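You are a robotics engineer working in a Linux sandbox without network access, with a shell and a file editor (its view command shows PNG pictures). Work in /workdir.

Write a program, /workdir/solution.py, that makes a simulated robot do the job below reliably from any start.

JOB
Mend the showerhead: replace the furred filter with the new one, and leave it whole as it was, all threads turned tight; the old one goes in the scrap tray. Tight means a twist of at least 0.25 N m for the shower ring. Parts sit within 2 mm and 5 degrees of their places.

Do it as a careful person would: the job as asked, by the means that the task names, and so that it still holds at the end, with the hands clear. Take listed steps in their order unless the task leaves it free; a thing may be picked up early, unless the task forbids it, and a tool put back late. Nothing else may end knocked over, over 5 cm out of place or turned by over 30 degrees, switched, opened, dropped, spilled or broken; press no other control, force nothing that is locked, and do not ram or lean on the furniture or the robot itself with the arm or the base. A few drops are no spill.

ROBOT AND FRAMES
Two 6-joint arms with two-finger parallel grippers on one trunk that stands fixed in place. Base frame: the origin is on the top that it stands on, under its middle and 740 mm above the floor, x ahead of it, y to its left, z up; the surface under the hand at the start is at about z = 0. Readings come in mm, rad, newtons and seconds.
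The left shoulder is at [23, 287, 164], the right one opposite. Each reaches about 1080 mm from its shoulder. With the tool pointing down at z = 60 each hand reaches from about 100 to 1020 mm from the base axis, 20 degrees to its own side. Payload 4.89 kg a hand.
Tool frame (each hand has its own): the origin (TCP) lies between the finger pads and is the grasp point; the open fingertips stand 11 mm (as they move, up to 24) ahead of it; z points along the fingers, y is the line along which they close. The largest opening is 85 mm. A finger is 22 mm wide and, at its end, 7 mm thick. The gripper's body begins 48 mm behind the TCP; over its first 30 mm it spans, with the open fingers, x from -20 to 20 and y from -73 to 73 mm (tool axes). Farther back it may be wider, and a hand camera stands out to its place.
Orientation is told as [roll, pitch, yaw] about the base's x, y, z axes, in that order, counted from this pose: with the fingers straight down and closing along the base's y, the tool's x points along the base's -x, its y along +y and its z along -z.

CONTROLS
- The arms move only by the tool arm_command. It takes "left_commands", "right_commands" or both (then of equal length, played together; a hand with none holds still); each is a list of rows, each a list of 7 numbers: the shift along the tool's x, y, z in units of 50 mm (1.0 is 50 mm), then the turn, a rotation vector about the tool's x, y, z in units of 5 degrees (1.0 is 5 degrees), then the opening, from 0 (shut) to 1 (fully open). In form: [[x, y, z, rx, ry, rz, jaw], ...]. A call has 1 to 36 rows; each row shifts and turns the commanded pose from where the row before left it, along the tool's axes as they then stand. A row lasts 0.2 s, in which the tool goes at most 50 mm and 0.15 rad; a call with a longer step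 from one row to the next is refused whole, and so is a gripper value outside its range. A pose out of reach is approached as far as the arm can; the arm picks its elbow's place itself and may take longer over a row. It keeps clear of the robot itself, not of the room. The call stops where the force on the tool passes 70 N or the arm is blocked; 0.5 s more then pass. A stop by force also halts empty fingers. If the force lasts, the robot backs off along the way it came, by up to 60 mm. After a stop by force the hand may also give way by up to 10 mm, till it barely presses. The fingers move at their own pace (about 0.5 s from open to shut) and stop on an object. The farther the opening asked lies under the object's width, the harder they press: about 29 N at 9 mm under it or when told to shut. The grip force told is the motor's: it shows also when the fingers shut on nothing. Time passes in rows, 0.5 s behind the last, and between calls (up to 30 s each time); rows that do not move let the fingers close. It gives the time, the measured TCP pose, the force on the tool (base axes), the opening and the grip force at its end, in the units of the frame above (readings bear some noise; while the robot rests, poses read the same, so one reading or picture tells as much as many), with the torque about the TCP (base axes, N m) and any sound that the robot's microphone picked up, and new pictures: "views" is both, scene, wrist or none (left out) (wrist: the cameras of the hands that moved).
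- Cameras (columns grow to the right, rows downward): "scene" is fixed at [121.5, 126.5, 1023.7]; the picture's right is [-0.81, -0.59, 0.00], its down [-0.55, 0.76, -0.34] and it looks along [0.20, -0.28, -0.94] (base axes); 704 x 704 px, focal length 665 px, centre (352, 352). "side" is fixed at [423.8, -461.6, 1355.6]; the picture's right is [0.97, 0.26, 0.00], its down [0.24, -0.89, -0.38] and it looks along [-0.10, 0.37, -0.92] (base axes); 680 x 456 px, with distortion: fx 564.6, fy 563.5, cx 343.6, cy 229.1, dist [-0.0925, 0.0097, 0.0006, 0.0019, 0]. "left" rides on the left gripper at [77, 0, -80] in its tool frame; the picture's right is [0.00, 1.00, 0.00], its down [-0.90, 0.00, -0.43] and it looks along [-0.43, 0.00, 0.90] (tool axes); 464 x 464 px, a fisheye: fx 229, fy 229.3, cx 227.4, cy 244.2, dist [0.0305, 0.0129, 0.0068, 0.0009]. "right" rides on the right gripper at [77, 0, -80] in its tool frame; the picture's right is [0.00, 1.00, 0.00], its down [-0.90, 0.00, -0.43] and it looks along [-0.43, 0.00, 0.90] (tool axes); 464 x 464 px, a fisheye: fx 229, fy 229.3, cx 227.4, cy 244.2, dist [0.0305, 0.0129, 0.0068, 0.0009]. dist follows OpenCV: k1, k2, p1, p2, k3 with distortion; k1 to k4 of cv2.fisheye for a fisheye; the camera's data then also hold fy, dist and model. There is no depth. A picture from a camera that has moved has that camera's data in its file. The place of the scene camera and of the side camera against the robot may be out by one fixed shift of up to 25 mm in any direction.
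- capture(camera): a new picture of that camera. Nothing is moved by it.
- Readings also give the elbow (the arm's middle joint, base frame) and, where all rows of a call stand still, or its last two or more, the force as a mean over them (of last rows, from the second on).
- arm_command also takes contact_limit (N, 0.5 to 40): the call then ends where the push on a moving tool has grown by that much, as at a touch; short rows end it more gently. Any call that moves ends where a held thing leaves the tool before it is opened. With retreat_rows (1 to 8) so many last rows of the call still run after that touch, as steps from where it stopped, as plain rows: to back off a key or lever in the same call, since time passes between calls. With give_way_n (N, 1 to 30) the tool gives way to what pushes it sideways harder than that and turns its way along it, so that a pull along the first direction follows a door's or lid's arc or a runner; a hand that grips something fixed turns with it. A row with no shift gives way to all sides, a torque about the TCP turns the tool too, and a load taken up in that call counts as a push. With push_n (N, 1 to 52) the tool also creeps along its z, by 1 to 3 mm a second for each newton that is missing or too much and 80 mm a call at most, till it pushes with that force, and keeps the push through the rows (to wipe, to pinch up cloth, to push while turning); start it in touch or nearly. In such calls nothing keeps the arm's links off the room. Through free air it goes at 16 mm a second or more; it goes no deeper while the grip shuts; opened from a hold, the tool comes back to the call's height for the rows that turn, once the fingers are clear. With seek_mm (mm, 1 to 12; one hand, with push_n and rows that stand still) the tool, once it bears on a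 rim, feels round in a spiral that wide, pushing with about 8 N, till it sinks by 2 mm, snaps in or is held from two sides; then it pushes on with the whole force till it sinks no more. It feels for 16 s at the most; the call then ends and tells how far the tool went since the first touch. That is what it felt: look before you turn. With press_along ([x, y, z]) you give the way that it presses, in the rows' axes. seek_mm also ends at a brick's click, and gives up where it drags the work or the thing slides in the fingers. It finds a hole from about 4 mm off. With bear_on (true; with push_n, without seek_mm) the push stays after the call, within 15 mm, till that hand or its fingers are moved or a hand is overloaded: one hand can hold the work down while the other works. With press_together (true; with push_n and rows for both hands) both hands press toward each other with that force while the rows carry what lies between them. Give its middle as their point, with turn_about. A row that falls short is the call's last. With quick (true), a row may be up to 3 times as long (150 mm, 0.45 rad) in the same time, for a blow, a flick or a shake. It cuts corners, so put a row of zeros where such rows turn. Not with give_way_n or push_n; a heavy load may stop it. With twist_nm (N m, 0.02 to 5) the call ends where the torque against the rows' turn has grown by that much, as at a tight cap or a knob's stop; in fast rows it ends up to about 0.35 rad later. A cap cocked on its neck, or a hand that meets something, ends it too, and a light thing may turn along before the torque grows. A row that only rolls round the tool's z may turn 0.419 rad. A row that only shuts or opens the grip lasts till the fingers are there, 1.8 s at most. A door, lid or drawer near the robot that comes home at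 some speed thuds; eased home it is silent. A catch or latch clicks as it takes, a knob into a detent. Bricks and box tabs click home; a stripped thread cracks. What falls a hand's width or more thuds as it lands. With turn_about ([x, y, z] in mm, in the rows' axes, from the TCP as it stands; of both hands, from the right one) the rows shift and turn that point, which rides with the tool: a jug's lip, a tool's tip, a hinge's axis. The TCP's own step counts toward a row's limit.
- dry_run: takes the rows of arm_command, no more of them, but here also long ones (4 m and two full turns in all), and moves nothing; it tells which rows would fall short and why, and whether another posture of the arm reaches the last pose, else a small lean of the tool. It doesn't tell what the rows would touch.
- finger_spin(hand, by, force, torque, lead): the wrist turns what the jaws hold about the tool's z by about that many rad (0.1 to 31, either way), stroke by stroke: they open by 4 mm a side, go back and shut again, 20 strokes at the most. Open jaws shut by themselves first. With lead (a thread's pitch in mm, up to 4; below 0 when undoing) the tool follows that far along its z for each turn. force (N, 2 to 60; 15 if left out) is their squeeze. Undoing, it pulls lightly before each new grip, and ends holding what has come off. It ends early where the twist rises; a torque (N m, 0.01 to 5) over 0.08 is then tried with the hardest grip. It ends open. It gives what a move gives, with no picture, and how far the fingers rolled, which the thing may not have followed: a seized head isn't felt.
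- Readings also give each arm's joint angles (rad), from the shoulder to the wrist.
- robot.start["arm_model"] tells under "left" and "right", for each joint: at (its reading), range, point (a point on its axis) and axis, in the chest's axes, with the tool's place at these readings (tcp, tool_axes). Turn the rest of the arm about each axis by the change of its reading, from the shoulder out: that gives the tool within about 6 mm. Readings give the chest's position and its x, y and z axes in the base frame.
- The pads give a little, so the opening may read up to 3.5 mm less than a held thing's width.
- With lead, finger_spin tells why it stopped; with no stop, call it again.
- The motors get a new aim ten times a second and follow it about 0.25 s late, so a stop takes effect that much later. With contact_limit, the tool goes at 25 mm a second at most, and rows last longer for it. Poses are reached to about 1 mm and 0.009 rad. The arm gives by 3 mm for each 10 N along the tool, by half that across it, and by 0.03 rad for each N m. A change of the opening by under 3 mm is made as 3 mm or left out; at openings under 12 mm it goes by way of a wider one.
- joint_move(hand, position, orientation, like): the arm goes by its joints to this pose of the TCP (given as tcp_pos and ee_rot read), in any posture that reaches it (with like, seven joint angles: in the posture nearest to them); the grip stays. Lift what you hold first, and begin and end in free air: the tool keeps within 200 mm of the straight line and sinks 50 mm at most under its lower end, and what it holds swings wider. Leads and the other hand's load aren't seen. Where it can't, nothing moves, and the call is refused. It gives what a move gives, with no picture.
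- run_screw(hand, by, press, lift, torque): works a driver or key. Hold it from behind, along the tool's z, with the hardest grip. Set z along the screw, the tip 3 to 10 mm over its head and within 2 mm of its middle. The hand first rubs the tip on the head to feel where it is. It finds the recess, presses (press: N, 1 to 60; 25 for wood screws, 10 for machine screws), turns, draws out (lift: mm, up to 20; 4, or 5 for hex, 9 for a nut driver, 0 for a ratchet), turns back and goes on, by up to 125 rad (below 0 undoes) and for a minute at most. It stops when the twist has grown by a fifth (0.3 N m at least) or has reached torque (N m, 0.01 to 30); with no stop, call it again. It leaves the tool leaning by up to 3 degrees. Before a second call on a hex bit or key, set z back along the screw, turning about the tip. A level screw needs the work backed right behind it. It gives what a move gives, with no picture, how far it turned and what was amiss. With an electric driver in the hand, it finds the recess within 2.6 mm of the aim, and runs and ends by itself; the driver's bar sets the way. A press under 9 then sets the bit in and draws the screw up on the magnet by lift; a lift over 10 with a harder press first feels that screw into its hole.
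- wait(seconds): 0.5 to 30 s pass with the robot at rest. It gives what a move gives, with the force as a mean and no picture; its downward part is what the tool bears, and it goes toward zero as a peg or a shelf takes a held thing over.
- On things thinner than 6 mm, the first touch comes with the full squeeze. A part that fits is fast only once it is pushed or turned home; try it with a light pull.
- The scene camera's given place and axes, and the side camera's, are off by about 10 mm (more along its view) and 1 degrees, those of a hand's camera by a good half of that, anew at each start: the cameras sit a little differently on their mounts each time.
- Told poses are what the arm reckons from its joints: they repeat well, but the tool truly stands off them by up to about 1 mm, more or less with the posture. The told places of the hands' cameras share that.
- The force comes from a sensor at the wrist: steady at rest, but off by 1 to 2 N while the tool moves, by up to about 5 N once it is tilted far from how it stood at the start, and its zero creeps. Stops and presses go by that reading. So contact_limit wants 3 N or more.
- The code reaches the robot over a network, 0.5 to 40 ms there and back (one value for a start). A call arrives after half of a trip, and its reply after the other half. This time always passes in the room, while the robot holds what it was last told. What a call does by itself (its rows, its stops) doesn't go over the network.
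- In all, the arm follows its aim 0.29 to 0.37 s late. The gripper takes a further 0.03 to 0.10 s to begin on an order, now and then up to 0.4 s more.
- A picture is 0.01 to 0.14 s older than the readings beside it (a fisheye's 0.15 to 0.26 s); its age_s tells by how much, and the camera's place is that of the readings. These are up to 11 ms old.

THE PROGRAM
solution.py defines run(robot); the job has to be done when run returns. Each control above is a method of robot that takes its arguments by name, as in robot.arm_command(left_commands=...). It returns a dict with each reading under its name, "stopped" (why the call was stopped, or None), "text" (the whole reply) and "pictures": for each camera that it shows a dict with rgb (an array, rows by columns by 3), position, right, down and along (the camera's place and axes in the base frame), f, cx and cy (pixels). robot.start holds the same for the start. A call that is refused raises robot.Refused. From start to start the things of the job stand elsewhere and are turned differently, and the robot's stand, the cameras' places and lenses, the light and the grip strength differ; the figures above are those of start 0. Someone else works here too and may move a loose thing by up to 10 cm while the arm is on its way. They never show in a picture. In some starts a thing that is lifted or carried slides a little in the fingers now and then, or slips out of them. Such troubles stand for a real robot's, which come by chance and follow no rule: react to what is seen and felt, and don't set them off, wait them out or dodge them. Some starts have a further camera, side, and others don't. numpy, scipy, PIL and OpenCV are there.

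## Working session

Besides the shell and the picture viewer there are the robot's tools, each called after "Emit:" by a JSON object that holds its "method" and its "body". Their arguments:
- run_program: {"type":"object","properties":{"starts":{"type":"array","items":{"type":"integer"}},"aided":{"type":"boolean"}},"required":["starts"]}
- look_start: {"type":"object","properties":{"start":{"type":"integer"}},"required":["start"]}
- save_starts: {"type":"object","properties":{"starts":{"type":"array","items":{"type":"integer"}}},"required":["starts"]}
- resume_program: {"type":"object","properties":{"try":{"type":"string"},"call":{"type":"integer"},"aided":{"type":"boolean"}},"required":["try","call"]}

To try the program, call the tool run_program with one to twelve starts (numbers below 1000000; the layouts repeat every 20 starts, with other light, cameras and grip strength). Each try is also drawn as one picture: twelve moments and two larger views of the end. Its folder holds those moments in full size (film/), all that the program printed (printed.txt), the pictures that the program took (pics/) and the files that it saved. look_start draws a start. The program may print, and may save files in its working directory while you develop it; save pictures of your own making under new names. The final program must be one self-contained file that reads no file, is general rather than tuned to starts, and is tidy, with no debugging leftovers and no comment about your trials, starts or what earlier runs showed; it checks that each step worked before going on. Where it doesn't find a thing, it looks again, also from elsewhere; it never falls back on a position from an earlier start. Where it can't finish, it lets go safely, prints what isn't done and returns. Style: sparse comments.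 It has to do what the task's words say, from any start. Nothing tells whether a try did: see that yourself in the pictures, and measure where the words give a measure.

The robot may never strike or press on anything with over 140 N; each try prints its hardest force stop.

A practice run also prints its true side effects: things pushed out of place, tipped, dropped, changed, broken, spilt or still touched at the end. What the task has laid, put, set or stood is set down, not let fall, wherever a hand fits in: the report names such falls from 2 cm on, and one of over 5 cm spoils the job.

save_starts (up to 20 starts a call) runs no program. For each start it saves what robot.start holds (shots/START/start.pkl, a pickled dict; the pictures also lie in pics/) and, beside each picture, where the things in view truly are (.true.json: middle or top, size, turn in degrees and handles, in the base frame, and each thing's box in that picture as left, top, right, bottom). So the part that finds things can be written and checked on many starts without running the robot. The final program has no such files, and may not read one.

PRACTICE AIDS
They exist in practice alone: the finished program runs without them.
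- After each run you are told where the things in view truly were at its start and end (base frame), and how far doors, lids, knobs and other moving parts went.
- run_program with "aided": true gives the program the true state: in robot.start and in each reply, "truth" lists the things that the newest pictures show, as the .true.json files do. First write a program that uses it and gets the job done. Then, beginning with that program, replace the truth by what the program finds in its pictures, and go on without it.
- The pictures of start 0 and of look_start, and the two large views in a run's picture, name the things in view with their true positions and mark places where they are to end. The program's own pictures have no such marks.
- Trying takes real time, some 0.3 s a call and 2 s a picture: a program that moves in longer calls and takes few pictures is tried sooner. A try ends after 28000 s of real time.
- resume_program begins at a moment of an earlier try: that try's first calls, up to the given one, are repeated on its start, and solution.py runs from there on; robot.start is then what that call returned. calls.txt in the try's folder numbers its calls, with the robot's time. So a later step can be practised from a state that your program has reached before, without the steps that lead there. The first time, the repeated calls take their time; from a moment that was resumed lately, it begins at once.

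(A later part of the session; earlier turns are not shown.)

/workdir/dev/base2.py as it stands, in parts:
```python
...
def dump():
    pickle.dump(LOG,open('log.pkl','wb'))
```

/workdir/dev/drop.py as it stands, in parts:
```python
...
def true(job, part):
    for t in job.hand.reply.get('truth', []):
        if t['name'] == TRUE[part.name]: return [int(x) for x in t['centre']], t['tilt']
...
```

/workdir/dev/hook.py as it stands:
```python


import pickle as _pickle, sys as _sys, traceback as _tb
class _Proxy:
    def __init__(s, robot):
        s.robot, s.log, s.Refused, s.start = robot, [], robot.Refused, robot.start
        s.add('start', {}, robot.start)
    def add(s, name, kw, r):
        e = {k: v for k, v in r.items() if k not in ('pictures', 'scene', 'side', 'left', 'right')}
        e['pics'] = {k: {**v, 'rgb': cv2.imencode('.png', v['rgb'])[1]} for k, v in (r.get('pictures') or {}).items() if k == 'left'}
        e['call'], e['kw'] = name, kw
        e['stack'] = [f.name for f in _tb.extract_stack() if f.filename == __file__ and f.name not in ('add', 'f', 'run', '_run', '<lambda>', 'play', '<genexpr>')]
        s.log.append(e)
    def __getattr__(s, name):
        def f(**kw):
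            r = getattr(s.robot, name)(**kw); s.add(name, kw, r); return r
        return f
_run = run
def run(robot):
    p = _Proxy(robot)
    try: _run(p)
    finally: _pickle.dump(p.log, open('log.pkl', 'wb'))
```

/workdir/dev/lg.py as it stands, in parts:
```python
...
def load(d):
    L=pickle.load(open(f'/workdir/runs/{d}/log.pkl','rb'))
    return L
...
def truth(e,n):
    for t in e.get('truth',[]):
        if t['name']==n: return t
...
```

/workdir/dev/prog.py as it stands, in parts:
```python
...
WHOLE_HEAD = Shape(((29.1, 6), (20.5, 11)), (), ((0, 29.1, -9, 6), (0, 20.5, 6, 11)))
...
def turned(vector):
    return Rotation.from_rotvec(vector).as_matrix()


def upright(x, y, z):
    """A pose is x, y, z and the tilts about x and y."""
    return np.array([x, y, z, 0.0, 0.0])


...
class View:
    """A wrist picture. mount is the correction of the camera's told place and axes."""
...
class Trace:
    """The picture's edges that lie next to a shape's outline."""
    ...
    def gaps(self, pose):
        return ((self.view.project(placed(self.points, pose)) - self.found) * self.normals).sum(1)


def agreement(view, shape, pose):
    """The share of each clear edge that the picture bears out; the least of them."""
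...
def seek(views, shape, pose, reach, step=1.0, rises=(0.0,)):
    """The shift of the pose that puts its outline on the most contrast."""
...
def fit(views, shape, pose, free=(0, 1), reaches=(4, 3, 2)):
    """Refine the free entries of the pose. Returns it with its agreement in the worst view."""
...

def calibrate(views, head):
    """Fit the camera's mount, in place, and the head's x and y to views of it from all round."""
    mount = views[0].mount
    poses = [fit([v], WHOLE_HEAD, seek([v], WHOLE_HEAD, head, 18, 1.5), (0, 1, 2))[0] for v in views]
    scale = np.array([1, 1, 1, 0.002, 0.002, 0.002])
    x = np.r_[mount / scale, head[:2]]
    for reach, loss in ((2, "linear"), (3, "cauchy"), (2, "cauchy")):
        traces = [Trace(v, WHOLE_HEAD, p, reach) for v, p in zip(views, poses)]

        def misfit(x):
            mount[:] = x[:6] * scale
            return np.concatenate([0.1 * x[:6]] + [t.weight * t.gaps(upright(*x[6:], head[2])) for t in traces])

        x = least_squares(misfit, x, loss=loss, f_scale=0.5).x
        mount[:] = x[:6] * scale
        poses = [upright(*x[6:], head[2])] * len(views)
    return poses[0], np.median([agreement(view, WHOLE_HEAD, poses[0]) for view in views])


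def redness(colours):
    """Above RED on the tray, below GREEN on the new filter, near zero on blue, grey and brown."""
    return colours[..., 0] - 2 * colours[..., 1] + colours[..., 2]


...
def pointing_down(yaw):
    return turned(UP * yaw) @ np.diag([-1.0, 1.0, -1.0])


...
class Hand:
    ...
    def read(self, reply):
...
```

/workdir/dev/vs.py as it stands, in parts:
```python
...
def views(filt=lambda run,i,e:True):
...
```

```bash
cd /workdir; cat dev/p_robot.py; cat dev/build.sh
```

```text
class Mishap(Exception):
    """A step went wrong and can be tried again."""


class Unfinished(Exception):
    """The job cannot go on."""


def pointing_down(yaw):
    return turned(UP * yaw) @ np.diag([-1.0, 1.0, -1.0])


def distance(a, b):
    return np.linalg.norm(np.asarray(a)[..., :2] - np.asarray(b)[..., :2], axis=-1)


class Hand:
    """One arm, kept pointing down and moved in base coordinates."""

    def __init__(self, robot, side):
        self.robot, self.side, self.mount = robot, side, np.zeros(6)
        self.read(robot.start)
        self.jaw = min(self.width, 85.0)

    def read(self, reply):
        def value(name):
            return np.array(reply[f"{self.side}_{name}"], float)

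        self.tcp, self.width = value("tcp_pos"), float(value("grip_width"))
        self.tool = Rotation.from_euler("xyz", value("ee_rot")).as_matrix() @ pointing_down(0.0)
        joints = value("joint angles")
        wound = joints[6] - joints[0] if self.side == "left" else joints[0] - joints[6]
        yaw = np.arctan2(-self.tool[1, 0], -self.tool[0, 0])
        self.yaw = yaw + 2 * np.pi * np.round((wound - yaw) / (2 * np.pi))
        self.reply = reply
        return reply.get("stopped")

    def commands(self, steps, opening):
        """Rows from steps of mm and rad in the tool's axes."""
        rows = [[*map(float, s[:3] / 50), *map(float, np.degrees(s[3:]) / 5), opening / 85] for s in steps]
        return {f"{self.side}_commands": rows}

    def play(self, steps, **options):
        """Returns why the steps were stopped, if they were."""
        for first in range(0, len(steps), 36):
            stopped = self.read(self.robot.arm_command(**self.commands(steps[first:first + 36], self.jaw), **options))
            if stopped:
                return stopped
        return None

    def line(self, goal, yaw, count):
        turn = yaw - self.yaw
        steps = np.zeros((count, 6))
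        for k in range(count):
            steps[k, :3] = (goal - self.tcp) @ pointing_down(self.yaw + turn * k / count) / count
        steps[:, 5] = -turn / count
        lean = Rotation.from_matrix(self.tool.T @ pointing_down(self.yaw)).as_rotvec()
        steps[0, 3:5] = np.clip(lean[:2], -0.05, 0.05)
        return steps

    def reaches(self, xy, z, yaw, depth, opening):
        """Whether the hand can get there, and then down by this depth."""
        steps = np.vstack([self.line(np.array([*xy[:2], z]), yaw, 12), [[0, 0, depth / 2, 0, 0, 0]] * 2])
        return "every row is in reach" in self.robot.dry_run(**self.commands(steps, opening))["text"]

    def move(self, xy=None, z=None, yaw=None, step=30.0):
        goal = np.array([*(self.tcp[:2] if xy is None else xy[:2]), self.tcp[2] if z is None else z])
        yaw = self.yaw if yaw is None else yaw
        count = int(np.ceil(max(np.linalg.norm(goal - self.tcp) / step, abs(yaw - self.yaw) / 0.13, 1)))
        stopped = self.play(self.line(goal, yaw, count))
        if stopped or np.linalg.norm(goal - self.tcp) > 12 or abs(yaw - self.yaw) > 0.15:
            raise Mishap(stopped or "the hand didn't get where it was sent")

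    def settle(self, xy, z):
        self.move(xy, z, step=10)
        for _ in range(2):
            if distance(self.tcp, xy) > 0.45:
                self.move(0.3 * self.tcp[:2] + 0.7 * xy[:2])

    def lower(self, z, step=2.0):
        """Go down to this height, or to a touch."""
        count = int(np.ceil(max((self.tcp[2] - z) / step, 1)))
        return self.play(np.tile([0, 0, (self.tcp[2] - z) / count, 0, 0, 0], (count, 1)), contact_limit=4)

    def rise(self, z, step=10.0):
        if z > self.tcp[2] + 1:
            count = int(np.ceil((z - self.tcp[2]) / step))
            if self.play(np.tile([0, 0, (self.tcp[2] - z) / count, 0, 0, 0], (count, 1))):
                raise Mishap("the lift was stopped")

    def fingers(self, opening):
        self.jaw = opening
        self.play(np.zeros((4, 6)))

    def look(self):
        self.play(np.zeros((1, 6)), views="wrist")
        return View(self.reply["pictures"][self.side], self.tcp, self.tool, self.width, self.mount)

    def rock(self, turn):
        """Turn about the tool's axis with a light push."""
        self.play(np.tile([0, 0, 0, 0, 0, turn / 5], (5, 1)), push_n=5)

    def spin(self, by, torque):
        stopped = self.read(self.robot.finger_spin(hand=self.side, by=by, force=25, torque=torque,
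                                                   lead=float(np.copysign(THREAD_LEAD, by))))
        return stopped or ""


@dataclass(frozen=True)
class Part:
    """width: across the grip. grip: the TCP's height over the foot. seat: the foot's height over the rim."""
    name: str
    shape: Shape
    width: float
    grip: float
    seat: float

    @property
    def height(self):
        return max(height for _, height in self.shape.edges)


SHOWER_RING = Part("shower ring", RING, 57.5, 22.0, -5.5)
SPRAY_PLATE = Part("spray plate", PLATE, 41.0, 32.5, -6.0)
OLD_FILTER = Part("furred filter", FILTER, 12.0, 35.5, -18.0)
NEW_FILTER = Part("new filter", FILTER, 12.0, 35.5, -18.0)
TRAY_FLOOR = 4.0
THREAD_LEAD = 2.0
RING_HOME = -9.0
TWISTS = (0.4, 0.4, 0.35, 0.3)
IN_BORE_OPENING = 15.5
HOVER = 53.0
VIEWPOINTS = ((300, 0, 300), (320, -170, 280), (320, 170, 280), (400, 0, 330))
# The idle arm leans back, so that the working arm reaches the whole board.
IDLE_WAY = ((330, -300, 340), (40, -190, 700))


class Job:
    def __init__(self, robot):
        self.hand, self.other = Hand(robot, "left"), Hand(robot, "right")
        self.head = upright(0, 0, 12 + RIM_OVER_BOARD)
        self.board = self.tray = self.held = self.first_place = None
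        self.places, self.failed_yaws = {}, []
        self.grey = 0.0
        self.offset, self.hang = np.zeros(2), 0.0

    @property
    def rim(self):
        return self.head[2]

    @property
    def floor(self):
        return self.rim - RIM_OVER_BOARD

    def on_head(self, xy):
        return distance(xy, self.head) < 15

    def clear_idle_arm(self):
        self.other.rise(IDLE_WAY[0][2])
        for *xy, z in IDLE_WAY:
            self.other.move(xy, z, 0.0)

    # Looking

    def overview(self, viewpoint):
        self.hand.rise(self.rim + HOVER)
        self.hand.jaw = 85.0
        self.hand.move(viewpoint[:2], viewpoint[2], 0.0)
        return self.hand.look()

    def survey(self):
        """Find the board, the head, the tray and the new filter."""
        heads = []
        self.hand.rise(310)
        for viewpoint in VIEWPOINTS:
            view = self.overview(viewpoint)
            board = find_board(view, self.floor)
            if board is None:
                continue
            if self.board is None or board.size.prod() > 1.05 * self.board.size.prod():
                self.board = board
            heads += find_discs(view, board, self.rim + 6, 29)[:2]
            if self.tray is None:
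                self.tray = find_tray(view, board, self.floor + 16)
            for xy in find_green(view, board, self.floor + 5)[:1]:
                self.places.setdefault(NEW_FILTER, xy)
            if self.tray is not None and NEW_FILTER in self.places:
                if any(self.measure_head(xy) for xy in heads):
                    return
                heads = []
        raise Unfinished("the showerhead, the new filter and the scrap tray weren't all found")

    def measure_head(self, xy):
        """Calibrate the camera on the head from all round, and feel how high the head is."""
        hand = self.hand
        hand.mount[:] = 0
        hand.move(xy, self.rim + 138, 0.0)
        views = [hand.look()]
        head, quality = fit(views, WHOLE_HEAD, seek(views, WHOLE_HEAD, upright(*xy, self.rim), 22, 1.5), (0, 1, 2))
        if quality < 0.5 and not nozzles(views[0], head + [0, 0, SPRAY_PLATE.seat, 0, 0]):
            return False
        head[2] = self.rim
        for yaw, back, z in ((0, 77, HOVER), (np.pi / 2, 0, HOVER), (0, 0, HOVER), (-np.pi / 2, 0, HOVER),
                             (-np.pi / 2, 77, HOVER), (-np.pi, 0, HOVER), (-np.pi, 0, 138)):
            hand.move(head[:2] - back * pointing_down(yaw)[:2, 0], self.rim + z, yaw)
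            views.append(hand.look())
        head, quality = calibrate(views, head)
        if quality < 0.5:
            return False
        top = SPRAY_PLATE.seat + SPRAY_PLATE.height + 1 + fingertip(0)
        hand.jaw = 0.0
        hand.move(head, self.rim + top + 12, 0.0)
        if not hand.lower(self.rim + top - 12, 1.0):
            hand.rise(self.rim + HOVER)
            return False
        head[2] = hand.tcp[2] - top
        hand.rise(self.rim + HOVER)
        self.head, _ = calibrate(views, head)
        self.first_place = self.head[:2].copy()
        self.grey = face_colour(views[3], self.head, 12, 11, blueness)
        self.places.update({part: self.head[:2] for part in (SHOWER_RING, SPRAY_PLATE, OLD_FILTER)})
        self.board.clutter = self.board.clutter[distance(self.board.clutter, self.places[NEW_FILTER]) > 35]
        return True

    def sight_head(self, view, shape, rise=0.0):
        """Update the head's place from a shape that sits on it."""
        guess = self.head + [0, 0, rise, 0, 0]
        for reach in (4, 14):
            pose, quality = fit([view], shape, seek([view], shape, guess, reach))
            if self.looks_like(SPRAY_PLATE, view, pose, quality) if shape is PLATE else quality > 0.58:
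                self.head[:2] = pose[:2]
                return True
        return False

    def looks_like(self, part, view, pose, quality):
        if part is SHOWER_RING:
            return quality > 0.62
        if part is SPRAY_PLATE:
            return quality > 0.2 and nozzles(view, pose)
        green = face_colour(view, pose, 3, 17, redness) < GREEN
        brown = face_colour(view, pose, 3, 17, blueness) < self.grey - 0.18
        return quality > 0.5 and (green if part is NEW_FILTER else brown and not green)

    def seated(self, part, view):
        """The part's pose if the view shows it in its place in the head."""
        if part is SHOWER_RING:
            guess = self.head + [0, 0, (RING_HOME + part.seat) / 2, 0, 0]
            pose, quality = fit([view], FITTED_RING, seek([view], FITTED_RING, guess, 4))
            return pose if quality > 0.52 and distance(pose, guess) < 4 else None
        found = self.sight_head(view, PLATE, part.seat) if part is SPRAY_PLATE else self.sight_head(view, OPEN_HEAD)
        pose = self.head + [0, 0, part.seat, 0, 0]
        return pose if found and self.looks_like(part, view, pose, 1.0) else None

    def obstacles(self, but=None):
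        others = [xy + circle(12)[:, :2] * part.shape.radius for part, xy in self.places.items() if part is not but]
        return cKDTree(np.vstack([self.board.clutter, *others]))

    def free_yaw(self, part, xy, yaws=np.arange(-6, 4) * np.pi / 6):
        """Of the yaws that the arm reaches here, the one that leaves the most room round the fingers."""
        obstacles = self.obstacles(part)
        depth = self.rim + HOVER - part.grip - (self.rim + part.seat if self.on_head(xy) else self.floor)

        def merit(yaw):
            knuckles = xy + np.outer([-1, 1], pointing_down(yaw)[:2, 1]) * (part.width / 2 + 30)
            room = 30 if self.on_head(xy) else min(obstacles.query(knuckles)[0].min(), 30)
            return room - 4 * abs(yaw) - 1.5 * sum(abs(yaw - failed) < 0.2 for failed in self.failed_yaws)

        self.hand.rise(self.rim + HOVER)
        return next((yaw for yaw in sorted(yaws, key=merit, reverse=True)
                     if self.hand.reaches(xy, self.rim + HOVER, yaw, depth + 8, part.width + 24)), None)

    def hover(self, part, xy, yaw):
        self.hand.rise(self.rim + HOVER)
        self.hand.jaw = part.width + 18
        self.hand.move(xy, self.rim + HOVER, yaw)
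        return self.hand.look()

    def examine(self, part, xy):
        """The part's pose if it lies about here."""
        yaw = self.free_yaw(part, xy)
        if yaw is None:
            return None
        views = [self.hover(part, xy, yaw)]
        if self.on_head(xy):
            pose = self.seated(part, views[0])
            if pose is not None:
                return pose
        else:
            pose, quality = fit(views, part.shape, seek(views, part.shape, upright(*xy, self.floor), 18))
            room = min(self.board.margin(pose[:2]) - 6, self.obstacles(part).query(pose[:2])[0])
            if room > part.shape.radius and quality > 0.45 and self.looks_like(part, views[0], pose, quality):
                return pose
        if all(distance(xy, seen) > 30 for seen in self.candidates(part, views[0])) and not self.on_head(xy):
            return None
        turns = [turn for turn in yaw + np.array([-2, -1.5, -1, 1, 1.5, 2]) if -np.pi <= turn <= np.pi / 2]
        views.append(self.hover(part, xy, self.free_yaw(part, xy, turns)))
        pose, quality = fit_leaning(views, part.shape, upright(*xy, self.rim - 6 if self.on_head(xy) else self.floor))
        if np.hypot(*pose[3:]) < 0.08 and abs(pose[2] - self.floor) < 3:
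            pose, quality = fit(views, part.shape, upright(*pose[:2], self.floor))
        return pose if self.looks_like(part, views[0], pose, quality) else None

    def candidates(self, part, view):
        if part is NEW_FILTER:
            return find_green(view, self.board, self.floor + 5)
        radius, height = part.shape.clear[0]
        hole = 21 if part is SHOWER_RING else 0
        return find_discs(view, self.board, self.floor + height, radius, hole)

    def locate(self, part):
        """Look where the part was last, then all over the board."""
        guesses = [self.places[part]]
        for viewpoint in (*VIEWPOINTS, None):
            for xy in guesses:
                pose = self.examine(part, xy)
                if pose is not None:
                    self.places[part] = pose[:2]
                    return pose
            if viewpoint is not None:
                taken = [xy for other, xy in self.places.items() if other is not part]
                guesses = [xy for xy in self.candidates(part, self.overview(viewpoint))
                           if min(distance(xy, [self.head[:2], *taken])) > 25] + [self.head[:2].copy()]
        raise Unfinished(f"the {part.name} wasn't found")

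    # Handling

    def approach(self, part):
        """Locate the part, till it is seen from straight above."""
        for _ in range(3):
            pose = self.locate(part)
            if distance(pose, self.hand.tcp) < 6:
                break
        return pose

    def pick(self, part, pose):
        hand = self.hand
        lean = np.hypot(*pose[3:])
        if part is SHOWER_RING and self.on_head(pose) and lean < 0.08:
            return self.unscrew()
        top = placed(UP * part.height, pose)
        xy, z = pose[:2], pose[2] + part.grip
        if lean > 0.08:
            yaws = np.arctan2(-pose[3], pose[4]) + np.pi * np.arange(-2, 2)
            hand.move(yaw=self.free_yaw(part, xy, yaws[(yaws > -3.5) & (yaws < 1.9)]))
            xy = placed(UP * (part.height + 6), pose)[:2]
            z = top[2] + part.grip - part.height - 3 * np.sin(lean)
        else:
            hand.move(yaw=self.free_yaw(part, xy))
        if part.shape is FILTER and self.on_head(xy):
            hand.fingers(IN_BORE_OPENING)
        hand.settle(xy, z + 20)
        hand.lower(z)
        if hand.tcp[2] > z + (2.5 if lean < 0.08 else 5):
            raise Mishap(f"the fingers met something on their way to the {part.name}")
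        self.clasp(part, pose)
        if lean > 0.08:
            raise Mishap(f"the {part.name} has to be laid flat first")

    def clasp(self, part, pose):
        hand = self.hand
        hand.fingers(max(part.width - 12, 0))
        self.held = part
        self.offset = np.array([(pose[:3] - hand.tcp) @ hand.tool[:, 0], 0.0])
        self.hang = hand.tcp[2] - pose[2] + part.shape.radius * np.sin(np.hypot(*pose[3:]))
        if not self.holding():
            raise Mishap(f"the {part.name} wasn't caught")

    def holding(self):
        return self.held is not None and abs(self.hand.width - self.held.width) < 3.5

    def check_hold(self, view):
        """The held part must still sit in the fingers as it was taken."""
        hand, shape = self.hand, self.held.shape
        taken = upright(*(hand.tcp[:2] + hand.tool[:2, :2] @ self.offset), hand.tcp[2] - self.hang)
        pose, quality = fit([view], shape, seek([view], shape, taken, 3, 0.75))
        if not self.holding() or quality < 0.3 or distance(pose, taken) > 1.6:
            raise Mishap(f"the {self.held.name} slid in the fingers")

    def carry(self, xy, spare=0.0):
        """Take the held part to this place, as low as what lies under the way allows."""
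        hand = self.hand
        way = np.linspace(hand.tcp[:2], xy[:2], 40)
        if distance(way, self.head).min() < 69:
            foot = self.rim + (19 if self.held is not SPRAY_PLATE and self.on_head(self.places[SPRAY_PLATE]) else 8)
        elif self.obstacles(self.held).query(way)[0].min() < 50 or self.board.margin(way).min() < 30:
            foot = self.floor + 38
        else:
            foot = self.floor + 12
        try:
            if abs(foot + self.hang + spare - hand.tcp[2]) > 1.5:
                hand.move(z=foot + self.hang + spare, step=7)
            hand.move(xy, step=20)
        finally:
            self.places[self.held] = hand.tcp[:2]
        if not self.holding():
            raise Mishap(f"the {self.held.name} slipped out of the fingers")

    def release(self, opening):
        part, self.held = self.held, None
        self.places[part] = self.hand.tcp[:2]
        self.hand.fingers(opening)
        self.hand.rise(self.rim + HOVER, 6)

    def set_down(self, height):
        """Lower the held part till it touches, and let go."""
        hand = self.hand
        if not hand.lower(height + self.hang + 14, 4):
            hand.lower(height + self.hang - 8)
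        if not self.holding():
            raise Mishap(f"the {self.held.name} slipped out of the fingers")
        self.release(self.held.width + 14)

    def park(self, part, spare=0.0):
        """Set the held part down on a bare place of the board."""
        bare = self.board.bare
        room = np.minimum(self.obstacles(part).query(bare)[0], 75) + 0.5 * np.minimum(self.board.margin(bare), 125)
        spot = bare[np.argmax(room - 0.15 * distance(bare, self.head))]
        if distance(self.hand.tcp, self.head) < 30:
            self.carry(self.head[:2] + (spot - self.head[:2]) * 72 / distance(spot, self.head), spare)
        self.carry(spot, spare)
        self.set_down(self.floor)

    def discard(self, part):
        hand = self.hand
        for _ in range(3):
            self.carry(self.tray - 45 * hand.tool[:2, 0])
            tray = find_tray(hand.look(), self.board, self.floor + 16)
            if tray is None:
                break
            moved, self.tray = distance(tray, self.tray), tray
            if moved < 20:
                self.carry(tray)
                self.set_down(self.floor + TRAY_FLOOR)
                view, pose = self.hover(part, tray, hand.yaw), upright(*tray, self.floor + TRAY_FLOOR)
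                if not face_colour(view, pose, 13, 5, redness) < RED < face_colour(view, pose, 28, 0, redness):
                    raise Mishap(f"the {part.name} wasn't seen in the scrap tray")
                return
        self.park(part)
        self.find_tray_again()
        raise Mishap("the scrap tray wasn't where it had been")

    def find_tray_again(self):
        for viewpoint in VIEWPOINTS:
            tray = find_tray(self.overview(viewpoint), self.board, self.floor + 16)
            if tray is not None:
                self.tray = tray
                return
        raise Unfinished("the scrap tray wasn't found")

    def insert(self, part):
        """Put the held part on its seat in the head."""
        hand = self.hand
        self.carry(self.head[:2] - 72 * hand.tool[:2, 0])
        view = hand.look()
        self.check_hold(view)
        if not (self.sight_head(view, PLATE, SPRAY_PLATE.seat) if part is SHOWER_RING else self.sight_head(view, OPEN_HEAD)):
            raise Mishap("the head wasn't seen")
        aim = self.head[:2] - hand.tool[:2, :2] @ self.offset
        self.carry(aim)
        home = self.rim + part.seat + self.hang
        (self.feel_for_thread if part is SHOWER_RING else self.feel_for_bore)(aim, home)
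        if not self.holding():
            raise Mishap(f"the {part.name} slipped out of the fingers")
        if hand.tcp[2] > home + 1.5:
            raise Mishap(f"the {part.name} didn't go in")
        self.release(IN_BORE_OPENING if part.shape is FILTER else part.width + 14)
        if self.seated(part, self.hover(part, self.head, hand.yaw)) is None:
            raise Mishap(f"the {part.name} doesn't sit right")

    def feel_for_bore(self, aim, home):
        hand = self.hand
        z = self.rim + 3 + self.hang
        for shift in np.vstack([np.zeros(3), circle(6) * 0.7, circle(9) * 1.4]):
            hand.rise(z)
            hand.settle(aim + shift[:2], z)
            hand.lower(home - 3, 1.2)
            if hand.tcp[2] < home + 1.5 or not self.holding():
                return
            z = hand.tcp[2] + 2.5

    def feel_for_thread(self, aim, home):
        hand = self.hand
        hand.settle(aim, hand.tcp[2])
        hand.lower(home - 3, 1.2)
        for turn in (-0.5, 0.5) * 3:
            if hand.tcp[2] < home + 1 or hand.tcp[2] > home + 8 or not self.holding():
                return
            hand.rock(turn)

    def let_go(self):
        """Free the hand, setting down what it holds."""
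        if self.holding():
            try:
                self.park(self.held, spare=6.0)
            except Mishap:
                if self.holding():
                    self.set_down(self.floor)
        if self.held is not None:
            self.release(self.hand.width + 4 if self.on_head(self.hand.tcp) else self.held.width + 14)
        self.hand.rise(self.rim + HOVER, 6)

    def bring(self, part, deliver):
        self.failed_yaws = []
        for _ in range(8):
            try:
                pose = self.approach(part)
                if part is OLD_FILTER and distance(pose, self.tray) < 36 and pose[2] < self.floor + 20:
                    return
                self.pick(part, pose)
                return deliver(part)
            except Mishap as mishap:
                print(f"Trying again: {mishap}.")
                self.failed_yaws.append(self.hand.yaw)
                self.let_go()
        raise Unfinished(f"the {part.name} couldn't be handled")

    # The thread

    def reach_round_ring(self, foot):
        hand = self.hand
        hand.jaw = SHOWER_RING.width + 18
        hand.move(self.head, self.rim + HOVER, 0.0)
        hand.settle(self.head, self.rim + foot + SHOWER_RING.grip + 20)
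        hand.lower(self.rim + foot + SHOWER_RING.grip, 3)

    def unscrew(self):
        hand = self.hand
        self.reach_round_ring(RING_HOME)
        if not any("come off" in hand.spin(-20, 1.2) for _ in range(2)):
            hand.fingers(SHOWER_RING.width + 18)
            raise Mishap("the shower ring didn't come off")
        hand.jaw = SHOWER_RING.width - 12
        self.held, self.hang, self.offset = SHOWER_RING, SHOWER_RING.grip, np.zeros(2)

    def screw_on(self, ring):
        hand = self.hand
        self.insert(ring)
        self.reach_round_ring(ring.seat)
        hand.spin(18, TWISTS[0])
        tight = any("torque" in hand.spin(4, twist) and abs(hand.reply["fingers rolled"]) < 0.5 for twist in TWISTS)
        hand.fingers(ring.width + 18)
        if not tight:
            raise Mishap("the shower ring didn't get tight")
        if not any(self.sight_head(self.hover(ring, self.head, yaw), WHOLE_HEAD) for yaw in (0, -np.pi / 2, -np.pi)):
            raise Mishap("the shower ring didn't run down its thread")

    def slide_head_back(self):
        """Turning the ring makes the head creep in its chocks."""
        if distance(self.head, self.first_place) > 1:
            self.reach_round_ring(RING_HOME)
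            self.hand.fingers(SHOWER_RING.width - 12)
            self.hand.settle(self.first_place, self.hand.tcp[2])
            self.hand.fingers(SHOWER_RING.width + 18)


def run(robot):
    job = Job(robot)
    steps = [
        ("make room", job.clear_idle_arm),
        ("find the parts", job.survey),
        ("take the ring off", lambda: job.bring(SHOWER_RING, job.park)),
        ("take the spray plate out", lambda: job.bring(SPRAY_PLATE, job.park)),
        ("scrap the furred filter", lambda: job.bring(OLD_FILTER, job.discard)),
        ("fit the new filter", lambda: job.bring(NEW_FILTER, job.insert)),
        ("fit the spray plate", lambda: job.bring(SPRAY_PLATE, job.insert)),
        ("screw the ring on tight", lambda: job.bring(SHOWER_RING, job.screw_on)),
        ("slide the head back to its place", job.slide_head_back),
    ]
    try:
        while steps:
            steps[0][1]()
            steps.pop(0)
        print("The showerhead is mended.")
    except (Unfinished, Mishap, robot.Refused) as trouble:
        print(f"Stopped: {trouble}. Not done: {', '.join(name for name, _ in steps)}.")
    try:
        job.let_go()
        job.hand.rise(job.rim + 200, 20)
    except (Mishap, robot.Refused) as trouble:
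        print(f"The hand may not be clear: {trouble}.")
#!/bin/sh
cd /workdir/dev
cat p_vision.py p_robot.py > prog.py
if [ "$1" = clean ]; then cp prog.py ../solution.py; else cat prog.py hook.py $2 > ../solution.py; fi
python3 -m py_compile ../solution.py && rm -rf ../__pycache__
```

```bash
cd /workdir/dev; cat t17.py; cat lg.py; cat hook.py; cat mk.py; ls ../runs; cat show.py; cat replay.py
```

```text
from replay import *
import io,contextlib
with contextlib.redirect_stdout(io.StringIO()): P,L,rec,job=replay('021_start112',10**6,22,'v4')
c=[r for r in rec if r[2]=='calibrate'][0]; views=c[3][0]; head=c[3][1]
for v in views: print(*P.fit([v],P.WHOLE_HEAD,P.seek([v],P.WHOLE_HEAD,head,18,1.5),(0,1,2)))
pose,q=P.calibrate(views,head)
print(job.hand.mount,pose,q,[round(float(P.agreement(v,P.WHOLE_HEAD,pose)),2) for v in views])
ims=[]
for v in (views[1],views[3],views[6]):
    im=cv2.resize(v.picture['rgb'],None,fx=3,fy=3,interpolation=cv2.INTER_CUBIC); px=P.outline(v,P.WHOLE_HEAD,pose)[2]
    for p in px: cv2.circle(im,tuple(np.round((p+.5)*3-.5).astype(int)),1,(255,0,0),-1)
    x,y=(px.mean(0)*3).astype(int); ims.append(im[y-190:y+190,x-190:x+190])
cv2.imwrite('/tmp/a.png',np.hstack(ims)[...,::-1])
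import pickle
M={r:m for r,i,m,rim in pickle.load(open('views.pkl','rb'))}; M=np.array(list(M.values())); print(M.min(0),M.max(0),M.std(0))
import pickle,cv2,numpy as np,glob
def load(d):
    L=pickle.load(open(f'/workdir/runs/{d}/log.pkl','rb'))
    return L
def pic(e):
    c=dict(next(iter(e['pics'].values()))); c['rgb']=cv2.imdecode(c['rgb'],1); return c
def truth(e,n):
    for t in e.get('truth',[]):
        if t['name']==n: return t
def extra(e):
    return ' | '.join(l for l in e['text'].split('\n') if not l.startswith(('t:','left_','right_','chest','right joints','left joints')))


import pickle as _pickle, sys as _sys, traceback as _tb
class _Proxy:
    def __init__(s, robot):
        s.robot, s.log, s.Refused, s.start = robot, [], robot.Refused, robot.start
        s.add('start', {}, robot.start)
    def add(s, name, kw, r):
        e = {k: v for k, v in r.items() if k not in ('pictures', 'scene', 'side', 'left', 'right')}
        e['pics'] = {k: {**v, 'rgb': cv2.imencode('.png', v['rgb'])[1]} for k, v in (r.get('pictures') or {}).items() if k == 'left'}
        e['call'], e['kw'] = name, kw
        e['stack'] = [f.name for f in _tb.extract_stack() if f.filename == __file__ and f.name not in ('add', 'f', 'run', '_run', '<lambda>', 'play', '<genexpr>')]
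        s.log.append(e)
    def __getattr__(s, name):
        def f(**kw):
            r = getattr(s.robot, name)(**kw); s.add(name, kw, r); return r
        return f
_run = run
def run(robot):
    p = _Proxy(robot)
    try: _run(p)
    finally: _pickle.dump(p.log, open('log.pkl', 'wb'))
"""collect calibrated views with truth into views.pkl"""
import sys,io,contextlib,pickle
from replay import *
from multiprocessing import Pool
def one(a):
    run,mod=a
    with contextlib.redirect_stdout(io.StringIO()):
        try: P,L,rec,job=replay(run,10**6,30,mod)
        except AssertionError: return []
    return [(run,i,job.hand.mount.copy(),job.rim) for i,e in enumerate(L) if e.get('pics') and 'left' in e['pics'] and i>0]
if __name__=='__main__':
    import os
    out=pickle.load(open('views.pkl','rb')) if os.path.exists('views.pkl') else []
    for o in Pool(2,maxtasksperchild=1).map(one,[(r,sys.argv[1]) for r in sys.argv[2:]],1): out+=o
    pickle.dump(out,open('views.pkl','wb')); print(len(out))
002_start1
003_start1
004_start1
005_start1
006_start0
006_start10
006_start11
006_start12
006_start2
006_start3
006_start4
006_start5
006_start6
006_start7
006_start8
006_start9
007_start21
008_start21
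009_start24
009_start28
009_start31
009_start32
009_start34
009_start38
010_start4
011_start4
012_start28
013_start51
013_start52
014_start51
015_start51
016_start51
017_start51
018_start60
018_start62
018_start63
018_start65
018_start66
018_start67
018_start69
018_start70
018_start73
018_start74
018_start75
018_start76
019_start62
020_start62
021_start101
021_start104
021_start108
021_start111
021_start112
021_start114
021_start83
021_start87
021_start93
021_start97
021_start98
021_start99
import sys
from lg import *
np.set_printoptions(precision=1,suppress=True,linewidth=220)
L=load(sys.argv[1]); a=int(sys.argv[2]) if len(sys.argv)>2 else 0; b=int(sys.argv[3]) if len(sys.argv)>3 else len(L)
prev={}
for i,e in enumerate(L):
    ch=[]
    for t in e.get('truth',[]):
        if t['name'] in('filter','furred filter','spray plate','shower ring','showerhead','scrap tray'):
            k=(tuple(int(x) for x in t['centre']),t['tilt'])
            if prev.get(t['name'])!=k: ch.append(f"{t['name'].split()[-1] if t['name']!='furred filter' else 'old'}{k[0]}t{k[1]}".replace(' ',''))
            prev[t['name']]=k
    if a<=i<b and 'left_tcp_pos' not in e: print(i,e['call'],e['text'][:90])
    elif a<=i<b: print(i,f"{e['t']:.0f}",'>'.join(e['stack'][-3:]),np.array(e['left_tcp_pos']),f"y{e['left_ee_rot'][2]:.1f} w{e['left_grip_width']}",'F',np.array(e['left_contact_force']),(e.get('stopped') or '')[:70],'SHORT' if 'out of reach' in e.get('text','') else '',e.get('sound',''),' '.join(ch))
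"""python3 replay.py RUN [from to] [module]: re-run the program on logged replies, printing vision results."""
import sys, importlib, numpy as np, cv2
from lg import *
np.set_printoptions(precision=2,suppress=True,linewidth=200)
class End(BaseException): pass
class Fake:
    class Refused(Exception): pass
    def __init__(s,L,stop): s.L,s.i,s.stop=L,0,stop; s.start=s.get()
    def get(s):
        e=dict(s.L[s.i]); e['pictures']={k:{**v,'rgb':cv2.imdecode(v['rgb'],1)} for k,v in e['pics'].items()}; return e
    def __getattr__(s,n):
        def f(**kw):
            s.i+=1
            if s.i>=min(len(s.L),s.stop): raise End
            e=s.L[s.i]
            assert e['call']==n and kw.get('views')==e['kw'].get('views'),(s.i,n,e['call'],e['stack'])
            return s.get()
        return f
def replay(run,a=0,b=10**6,mod='prog',names=('fit_leaning','nozzles','face_colour','find_tray','find_discs','find_green','calibrate','fit')):
    P=importlib.import_module(mod); L=load(run); R=Fake(L,b); depth=[0]; rec=[]; jobs=[]
    shapes={id(getattr(P,n)):n for n in ('RING','PLATE','FILTER','WHOLE_HEAD','OPEN_HEAD')}
    def wrap(n):
        g=getattr(P,n); g=getattr(g,'orig',g)
        def f(*x,**k):
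            depth[0]+=1
            try: r=g(*x,**k)
            finally: depth[0]-=1
            if depth[0]==0:
                who=sys._getframe(1).f_code.co_name; rec.append((R.i,who,n,x,r))
                if R.i>=a: print('  ',R.i,who,n,shapes.get(id(x[1]),'') if len(x)>1 else '',(r[0],round(float(r[1]),2)) if isinstance(r,tuple) else np.array(r) if r is not None else None)
            return r
        f.orig=g; setattr(P,n,f)
    for n in names: wrap(n)
    J=getattr(P.Job,'orig',P.Job)
    def mk(r): jobs.append(J(r)); return jobs[0]
    mk.orig=J; P.Job=mk
    try: P.run(R)
    except End: pass
    return P,L,rec,jobs[0]
if __name__=='__main__':
    replay(sys.argv[1],int(sys.argv[2]) if len(sys.argv)>2 else 0,int(sys.argv[3]) if len(sys.argv)>3 else 10**6,*sys.argv[4:5])
```

```bash
cd /workdir/dev; nproc; cat > t18.py <<'EOF'
"""collect calibration views of all logged runs -> calviews.pkl"""
import glob,os,pickle
from lg import *
out={}
for d in sorted(glob.glob('../runs/0[12]*_start*')):
    r=os.path.basename(d)
    if not os.path.exists(d+'/log.pkl'): continue
    L=load(r)
    idx=[i for i,e in enumerate(L) if e.get('pics') and 'left' in e['pics'] and 'measure_head' in e.get('stack',[])]
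    if len(idx)<8: print(r,len(idx)); continue
    idx=idx[:8]
    t=[truth(L[i],'showerhead') for i in idx]; t=[x for x in t if x]
    out[r]=([{k:L[i][k] for k in ('left_tcp_pos','left_ee_rot','left_grip_width','pics')} for i in idx], t[0]['centre'] if t else None)
    print(r,idx,out[r][1])
pickle.dump(out,open('calviews.pkl','wb'))
EOF
python3 t18.py
```

```text
2
013_start51 [8, 10, 12, 14, 16, 18, 20, 22] [300.0, -4.0, 32.0]
013_start52 [7, 9, 11, 13, 15, 17, 19, 21] [200.0, 46.0, 32.0]
018_start60 [7, 9, 11, 13, 15, 17, 19, 21] [300.0, -4.0, 32.0]
018_start62 [7, 9, 11, 13, 15, 17, 19, 21] [300.0, -4.0, 32.0]
018_start63 [8, 10, 12, 14, 16, 18, 20, 22] [300.0, -4.0, 32.0]
018_start65 [8, 10, 12, 14, 16, 18, 20, 22] [300.0, -4.0, 32.0]
018_start66 [6, 8, 10, 12, 14, 16, 18, 20] [300.0, -4.0, 32.0]
018_start67 [8, 10, 12, 14, 16, 18, 20, 22] [300.0, -4.0, 32.0]
018_start69 [8, 10, 12, 14, 16, 18, 20, 22] [300.0, 46.0, 32.0]
018_start70 [6, 8, 10, 12, 14, 16, 18, 20] [300.0, -4.0, 32.0]
018_start73 [7, 9, 11, 13, 15, 17, 19, 21] [300.0, -4.0, 32.0]
018_start74 [8, 10, 12, 14, 16, 18, 20, 22] [300.0, -4.0, 32.0]
018_start75 [7, 9, 11, 13, 15, 17, 19, 21] [300.0, -4.0, 32.0]
018_start76 [8, 10, 12, 14, 16, 18, 20, 22] [300.0, -4.0, 32.0]
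019_start62 0
020_start62 0
021_start101 [8, 10, 12, 14, 16, 18, 20, 22] [300.0, -4.0, 32.0]
021_start104 0
021_start108 [8, 10, 12, 14, 16, 18, 20, 22] [250.0, -4.0, 32.0]
021_start111 [7, 9, 11, 13, 15, 17, 19, 21] [300.0, -4.0, 32.0]
021_start112 [7, 9, 11, 13, 15, 17, 19, 21] [200.0, 46.0, 32.0]
021_start114 [7, 9, 11, 13, 15, 17, 19, 21] [300.0, -4.0, 32.0]
021_start83 [8, 10, 12, 14, 16, 18, 20, 22] [300.0, -4.0, 32.0]
021_start87 [6, 8, 10, 12, 14, 16, 18, 20] [300.0, -4.0, 32.0]
021_start93 [8, 10, 12, 14, 16, 18, 20, 22] [300.0, -4.0, 32.0]
021_start97 [6, 8, 10, 12, 14, 16, 18, 20] [300.0, -4.0, 32.0]
021_start98 [8, 10, 12, 14, 16, 18, 20, 22] [300.0, 46.0, 32.0]
021_start99 [7, 9, 11, 13, 15, 17, 19, 21] [300.0, -4.0, 32.0]
```

```bash
cd /workdir/dev; python3 - <<'EOF'
import re
s=open('p_vision.py').read()
old=s[s.index('def calibrate('):s.index('def redness(')]
new='''def fit_head(view, guess):
    """Where the whole head seems to be to a camera that may sit well off its told place."""
    guesses = [seek([view], WHOLE_HEAD, guess + [0, 0, rise, 0, 0], 22, 1.5) for rise in (-16, -8, 0, 8, 16)]
    return max((fit([view], WHOLE_HEAD, pose, (0, 1, 2)) for pose in guesses), key=lambda found: found[1])


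def calibrate(views, head):
    """Fit the camera's mount, in place, and the head's x and y to views of it from all round."""
    mount = views[0].mount
    poses = [fit_head(view, head)[0] for view in views]
    scale = np.array([1, 1, 1, 0.002, 0.002, 0.002])
    x = np.r_[mount / scale, head[:2]]
    for reach, loss in ((2, "soft_l1"), (3, "cauchy"), (2, "cauchy")):
        traces = [Trace(v, WHOLE_HEAD, p, reach) for v, p in zip(views, poses)]

        def misfit(x):
            mount[:] = x[:6] * scale
            return np.concatenate([0.1 * x[:6]] + [t.weight * t.gaps(upright(*x[6:], head[2])) for t in traces])

        x = least_squares(misfit, x, loss=loss, f_scale=0.5).x
        mount[:] = x[:6] * scale
        poses = [upright(*x[6:], head[2])] * len(views)
    return poses[0], np.median([agreement(view, WHOLE_HEAD, poses[0]) for view in views])


'''
open('p_vision.py','w').write(s.replace(old,new))
s=open('p_robot.py').read()
s=s.replace("head, quality = fit(views, WHOLE_HEAD, seek(views, WHOLE_HEAD, upright(*xy, self.rim), 22, 1.5), (0, 1, 2))","head, quality = fit_head(views[0], upright(*xy, self.rim))")
open('p_robot.py','w').write(s)
EOF
./build.sh
cat > t19.py <<'EOF'
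import pickle,sys,time,cv2,numpy as np
import prog as P
from scipy.spatial.transform import Rotation
from multiprocessing import Pool
np.set_printoptions(precision=2,suppress=True,linewidth=200)
C=pickle.load(open('calviews.pkl','rb'))
def mkviews(es,mount,true=None,err=None):
    out=[]
    for e in es:
        c=dict(e['pics']['left']); c['rgb']=cv2.imdecode(c['rgb'],1)
        if err is not None:
            A=np.column_stack([c['right'],c['down'],c['along']]); eye=c['position']+A@true[:3]; A=A@P.turned(true[3:])@P.turned(-err[3:])
            c['position']=eye-A@err[:3]; c['right'],c['down'],c['along']=A.T
        tool=Rotation.from_euler('xyz',e['left_ee_rot']).as_matrix()@P.pointing_down(0.)
        out.append(P.View(c,np.array(e['left_tcp_pos']),tool,e['left_grip_width'],mount))
    return out
def cal(es,true=None,err=None,xy=None):
    m=np.zeros(6); v=mkviews(es,m,true,err)
    h,q0=P.fit_head(v[0],P.upright(*(es[0]['left_tcp_pos'][:2] if xy is None else xy),52.)); z=h[2]; h[2]=52
    h,q=P.calibrate(v,h)
    return m,h,q,q0,z
def one(r):
    es,t=C[r]; t0=time.time(); m,h,q,q0,z=cal(es)
    s=f"{r} mount {m[:3]} {m[3:]*100} head err {h[:2]-np.array(t[:2])+[0,76]} q {q:.2f} q0 {q0:.2f} z {z:.0f} {time.time()-t0:.1f}s"
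    rng=np.random.default_rng(len(r)+int(r.split('start')[1]))
    for k in range(int(sys.argv[1])):
        err=np.r_[rng.normal(size=3)*[6,6,11],rng.normal(size=3)*0.015]
        m2,h2,q2,q02,z2=cal(es,m,err)
        bad=np.abs(h2[:2]-h[:2]).max()>0.3 or np.abs(m2[:3]-err[:3]).max()>1.5 or q2<0.5
        s+=f"\n     BAD {err[:3]} {err[3:]*100} -> {m2[:3]} {h2[:2]-h[:2]} q {q2:.2f} q0 {q02:.2f} z {z2:.0f}" if bad else ' ok'
    return s
if __name__=='__main__':
    for s in Pool(2).imap(one,list(C)): print(s,flush=True)
EOF
OMP_NUM_THREADS=1 python3 t19.py 3
```

```text
013_start51 mount [ 7.71 -0.19 -2.97] [-0.14 -0.45  1.61] head err [ 0.22 -0.05] q 0.83 q0 0.88 z 51 1.2s ok ok ok
013_start52 mount [-5.38  0.72 -6.04] [-0.92  1.53 -0.83] head err [-0.05  0.06] q 0.81 q0 0.86 z 48 1.2s ok ok ok
018_start60 mount [-2.63  0.32 -8.6 ] [ 0.16  0.01 -0.76] head err [-0.5  -0.44] q 0.75 q0 0.66 z 49 1.3s ok ok ok
018_start62 mount [-4.    1.15 -3.54] [-0.85  0.23  0.41] head err [ 0.21 -0.13] q 0.81 q0 0.86 z 50 1.2s ok ok ok
018_start63 mount [-2.91 -5.99  7.89] [-0.32  0.17  0.36] head err [ 0.22 -0.53] q 0.78 q0 0.88 z 64 1.1s ok ok ok
018_start65 mount [3.1  3.2  9.67] [-1.06 -0.79 -1.07] head err [-0.43 -0.1 ] q 0.80 q0 0.88 z 61 1.2s ok ok ok
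018_start66 mount [ 4.62  0.37 -2.99] [ 0.63 -0.06 -0.37] head err [0.05 0.05] q 0.82 q0 0.86 z 52 1.1s ok ok ok
018_start67 mount [  3.09 -10.83  -3.2 ] [-0.55  0.51  0.89] head err [0.13 0.06] q 0.79 q0 0.83 z 56 1.1s ok
     BAD [ 0.28  4.34 27.83] [-0.72  0.79  1.33] -> [ 1.46 -2.94 15.65] [-3.66  0.75] q 0.40 q0 0.84 z 77 ok
018_start69 mount [-0.83  0.11 -2.9 ] [-1.95  0.06  0.11] head err [ 0.17 -0.59] q 0.82 q0 0.90 z 50 1.1s ok ok ok
018_start70 mount [ 2.3  -4.33  2.06] [-1.11  0.26 -0.52] head err [0.09 0.09] q 0.80 q0 0.84 z 58 1.2s ok ok ok
018_start73 mount [ 2.38 -0.41  1.17] [0.03 0.15 0.92] head err [0.32 0.  ] q 0.80 q0 0.87 z 56 1.2s ok ok ok
018_start74 mount [ 2.8  -6.66  2.88] [ 0.22  1.1  -0.06] head err [-0.58 -0.71] q 0.76 q0 0.75 z 61 1.2s ok ok ok
018_start75 mount [-1.21 -2.71  4.09] [-0.31  0.88  0.26] head err [ 0.24 -0.36] q 0.75 q0 0.88 z 60 1.1s ok ok
     BAD [  9.61   0.56 -26.96] [ 1.78  2.53 -0.05] -> [  6.59  -0.05 -26.27] [ 1.19 -3.37] q 0.35 q0 0.84 z 33
018_start76 mount [ 3.63 -2.22 -2.27] [-1.51  0.01 -0.06] head err [-0.08  0.36] q 0.82 q0 0.90 z 52 1.1s ok ok ok
021_start101 mount [-1.71 -4.18 -8.9 ] [-0.34 -0.33 -0.31] head err [-0.11 -0.03] q 0.78 q0 0.86 z 49 1.1s ok ok ok
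021_start108 mount [-7.4   4.38  5.25] [ 0.31  1.02 -0.23] head err [-0.27  0.68] q 0.66 q0 0.47 z 62 1.2s ok ok ok
021_start111 mount [-0.57  2.44  2.89] [-1.93 -0.06 -0.82] head err [-1.02  0.14] q 0.80 q0 0.89 z 54 1.1s ok ok ok
021_start112 mount [ 1.46 -3.08 11.68] [-0.86  0.48  1.14] head err [-0.12 -0.14] q 0.80 q0 0.88 z 66 1.1s ok ok ok
021_start114 mount [ 6.46 -4.32  2.02] [-1.41  0.39 -0.03] head err [-0.12 -0.44] q 0.83 q0 0.89 z 57 1.1s ok ok ok
021_start83 mount [7.8  0.44 2.42] [0.29 0.23 0.12] head err [-0.05  0.55] q 0.81 q0 0.84 z 57 1.0s ok ok ok
021_start87 mount [ 0.1   0.89 -2.26] [-0.32  0.5  -0.27] head err [ 0.52 -0.71] q 0.81 q0 0.89 z 52 1.0s ok ok ok
021_start93 mount [-1.13 -3.91 -0.99] [0.1  0.36 0.73] head err [ 0.3  -0.15] q 0.82 q0 0.87 z 55 1.0s ok ok ok
021_start97 mount [-1.39 -6.59  3.74] [-0.93  1.66  1.23] head err [ 0.01 -0.05] q 0.82 q0 0.88 z 60 1.0s
     BAD [17.55  0.31 22.15] [-1.78  1.02  1.64] -> [11.13 -1.28 21.32] [-1.71 -5.84] q 0.32 q0 0.89 z 72 ok ok
021_start98 mount [ 3.27 -6.45  5.06] [-0.46 -1.   -0.1 ] head err [-0.71 -0.41] q 0.82 q0 0.88 z 61 1.0s ok ok ok
021_start99 mount [ -2.23  -0.6  -11.2 ] [-1.05 -0.7  -0.02] head err [-0.16 -0.29] q 0.83 q0 0.92 z 44 1.0s ok ok ok
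```

```bash
cd /workdir/dev; python3 - <<'EOF'
s=open('p_vision.py').read()
old=s[s.index('def calibrate('):s.index('def redness(')]
new='''def calibrate(views, head):
    """Fit the camera's mount, in place, and the head's x and y to views of it from all round."""
    mount = views[0].mount
    scale = np.array([1, 1, 1, 0.002, 0.002, 0.002])
    x = np.r_[mount / scale, head[:2]]
    for afresh, reach in ((True, 2), (True, 2), (False, 3), (False, 2)):
        traces = [Trace(view, WHOLE_HEAD, fit_head(view, head)[0] if afresh else head, reach) for view in views]

        def misfit(x):
            mount[:] = x[:6] * scale
            return np.concatenate([0.1 * x[:6]] + [t.weight * t.gaps(upright(*x[6:], head[2])) for t in traces])

        x = least_squares(misfit, x, loss="soft_l1" if afresh else "cauchy", f_scale=0.5).x
        mount[:] = x[:6] * scale
        head = upright(*x[6:], head[2])
    return head, np.median([agreement(view, WHOLE_HEAD, head) for view in views])


'''
open('p_vision.py','w').write(s.replace(old,new))
EOF
./build.sh
OMP_NUM_THREADS=1 python3 t19.py 5 | cut -c1-170
```

```text
013_start51 mount [ 7.7  -0.18 -2.98] [-0.14 -0.44  1.61] head err [ 0.22 -0.05] q 0.82 q0 0.88 z 51 1.9s ok ok ok ok ok
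013_start52 mount [-5.38  0.7  -6.04] [-0.94  1.53 -0.84] head err [-0.05  0.06] q 0.82 q0 0.86 z 48 2.0s ok ok ok ok ok
018_start60 mount [-2.62  0.32 -8.6 ] [ 0.16  0.01 -0.76] head err [-0.5  -0.43] q 0.74 q0 0.66 z 49 2.1s ok ok ok ok ok
018_start62 mount [-4.01  1.17 -3.54] [-0.83  0.23  0.41] head err [ 0.21 -0.14] q 0.80 q0 0.86 z 50 2.1s ok ok ok ok ok
018_start63 mount [-2.86 -5.97  7.88] [-0.31  0.13  0.32] head err [ 0.22 -0.52] q 0.78 q0 0.88 z 64 2.1s ok ok ok ok ok
018_start65 mount [3.1  3.18 9.66] [-1.08 -0.8  -1.07] head err [-0.43 -0.1 ] q 0.80 q0 0.88 z 61 2.1s ok ok ok ok ok
018_start66 mount [ 4.64  0.37 -2.99] [ 0.64 -0.07 -0.37] head err [0.05 0.05] q 0.81 q0 0.86 z 52 2.0s ok ok ok ok ok
018_start67 mount [  3.17 -10.82  -3.23] [-0.55  0.46  0.88] head err [0.12 0.07] q 0.79 q0 0.83 z 56 2.1s ok ok ok ok ok
018_start69 mount [-0.8   0.11 -2.89] [-1.95  0.04  0.1 ] head err [ 0.17 -0.59] q 0.81 q0 0.90 z 50 2.0s ok ok ok ok ok
018_start70 mount [ 2.29 -4.35  2.06] [-1.12  0.26 -0.53] head err [0.09 0.09] q 0.78 q0 0.84 z 58 2.1s ok ok ok ok ok
018_start73 mount [ 2.4  -0.44  1.16] [0.01 0.13 0.94] head err [0.32 0.01] q 0.80 q0 0.87 z 56 2.1s ok ok ok ok ok
018_start74 mount [ 2.8  -6.67  2.89] [ 0.21  1.11 -0.07] head err [-0.58 -0.7 ] q 0.76 q0 0.75 z 61 2.2s ok ok ok ok ok
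018_start75 mount [-1.23 -2.74  4.07] [-0.33  0.89  0.27] head err [ 0.23 -0.35] q 0.75 q0 0.88 z 60 2.3s ok ok ok ok ok
018_start76 mount [ 3.6  -2.23 -2.27] [-1.52  0.02 -0.05] head err [-0.08  0.35] q 0.82 q0 0.90 z 52 2.3s ok ok ok ok ok
021_start101 mount [-1.65 -4.16 -8.91] [-0.32 -0.37 -0.31] head err [-0.11 -0.03] q 0.77 q0 0.86 z 49 2.3s ok ok ok ok ok
021_start108 mount [-7.59  4.41  5.25] [ 0.33  1.16 -0.17] head err [-0.29  0.68] q 0.67 q0 0.47 z 62 2.4s ok ok ok ok ok
021_start111 mount [-0.55  2.4   2.88] [-1.95 -0.07 -0.85] head err [-1.03  0.14] q 0.79 q0 0.89 z 54 2.2s ok ok ok ok ok
021_start112 mount [ 1.48 -3.1  11.69] [-0.87  0.46  1.14] head err [-0.12 -0.14] q 0.79 q0 0.88 z 66 2.3s ok ok ok ok ok
021_start114 mount [ 6.44 -4.3   2.01] [-1.4   0.4  -0.02] head err [-0.13 -0.44] q 0.83 q0 0.89 z 57 2.2s ok ok ok ok ok
021_start83 mount [7.77 0.45 2.41] [0.29 0.24 0.13] head err [-0.05  0.55] q 0.80 q0 0.84 z 57 2.2s ok ok ok ok ok
021_start87 mount [ 0.1   0.91 -2.26] [-0.31  0.5  -0.29] head err [ 0.52 -0.71] q 0.80 q0 0.89 z 52 2.1s ok ok ok ok ok
021_start93 mount [-1.12 -3.88 -0.98] [0.11 0.35 0.72] head err [ 0.3  -0.15] q 0.82 q0 0.87 z 55 2.2s ok ok ok ok ok
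021_start97 mount [-1.39 -6.58  3.74] [-0.93  1.66  1.23] head err [ 0.01 -0.05] q 0.82 q0 0.88 z 60 2.0s ok ok ok ok ok
021_start98 mount [ 3.24 -6.46  5.08] [-0.46 -0.98 -0.09] head err [-0.71 -0.41] q 0.82 q0 0.88 z 61 2.1s ok ok ok ok ok
021_start99 mount [ -2.21  -0.59 -11.21] [-1.04 -0.7  -0.02] head err [-0.16 -0.28] q 0.83 q0 0.92 z 44 2.0s ok ok ok ok ok
```

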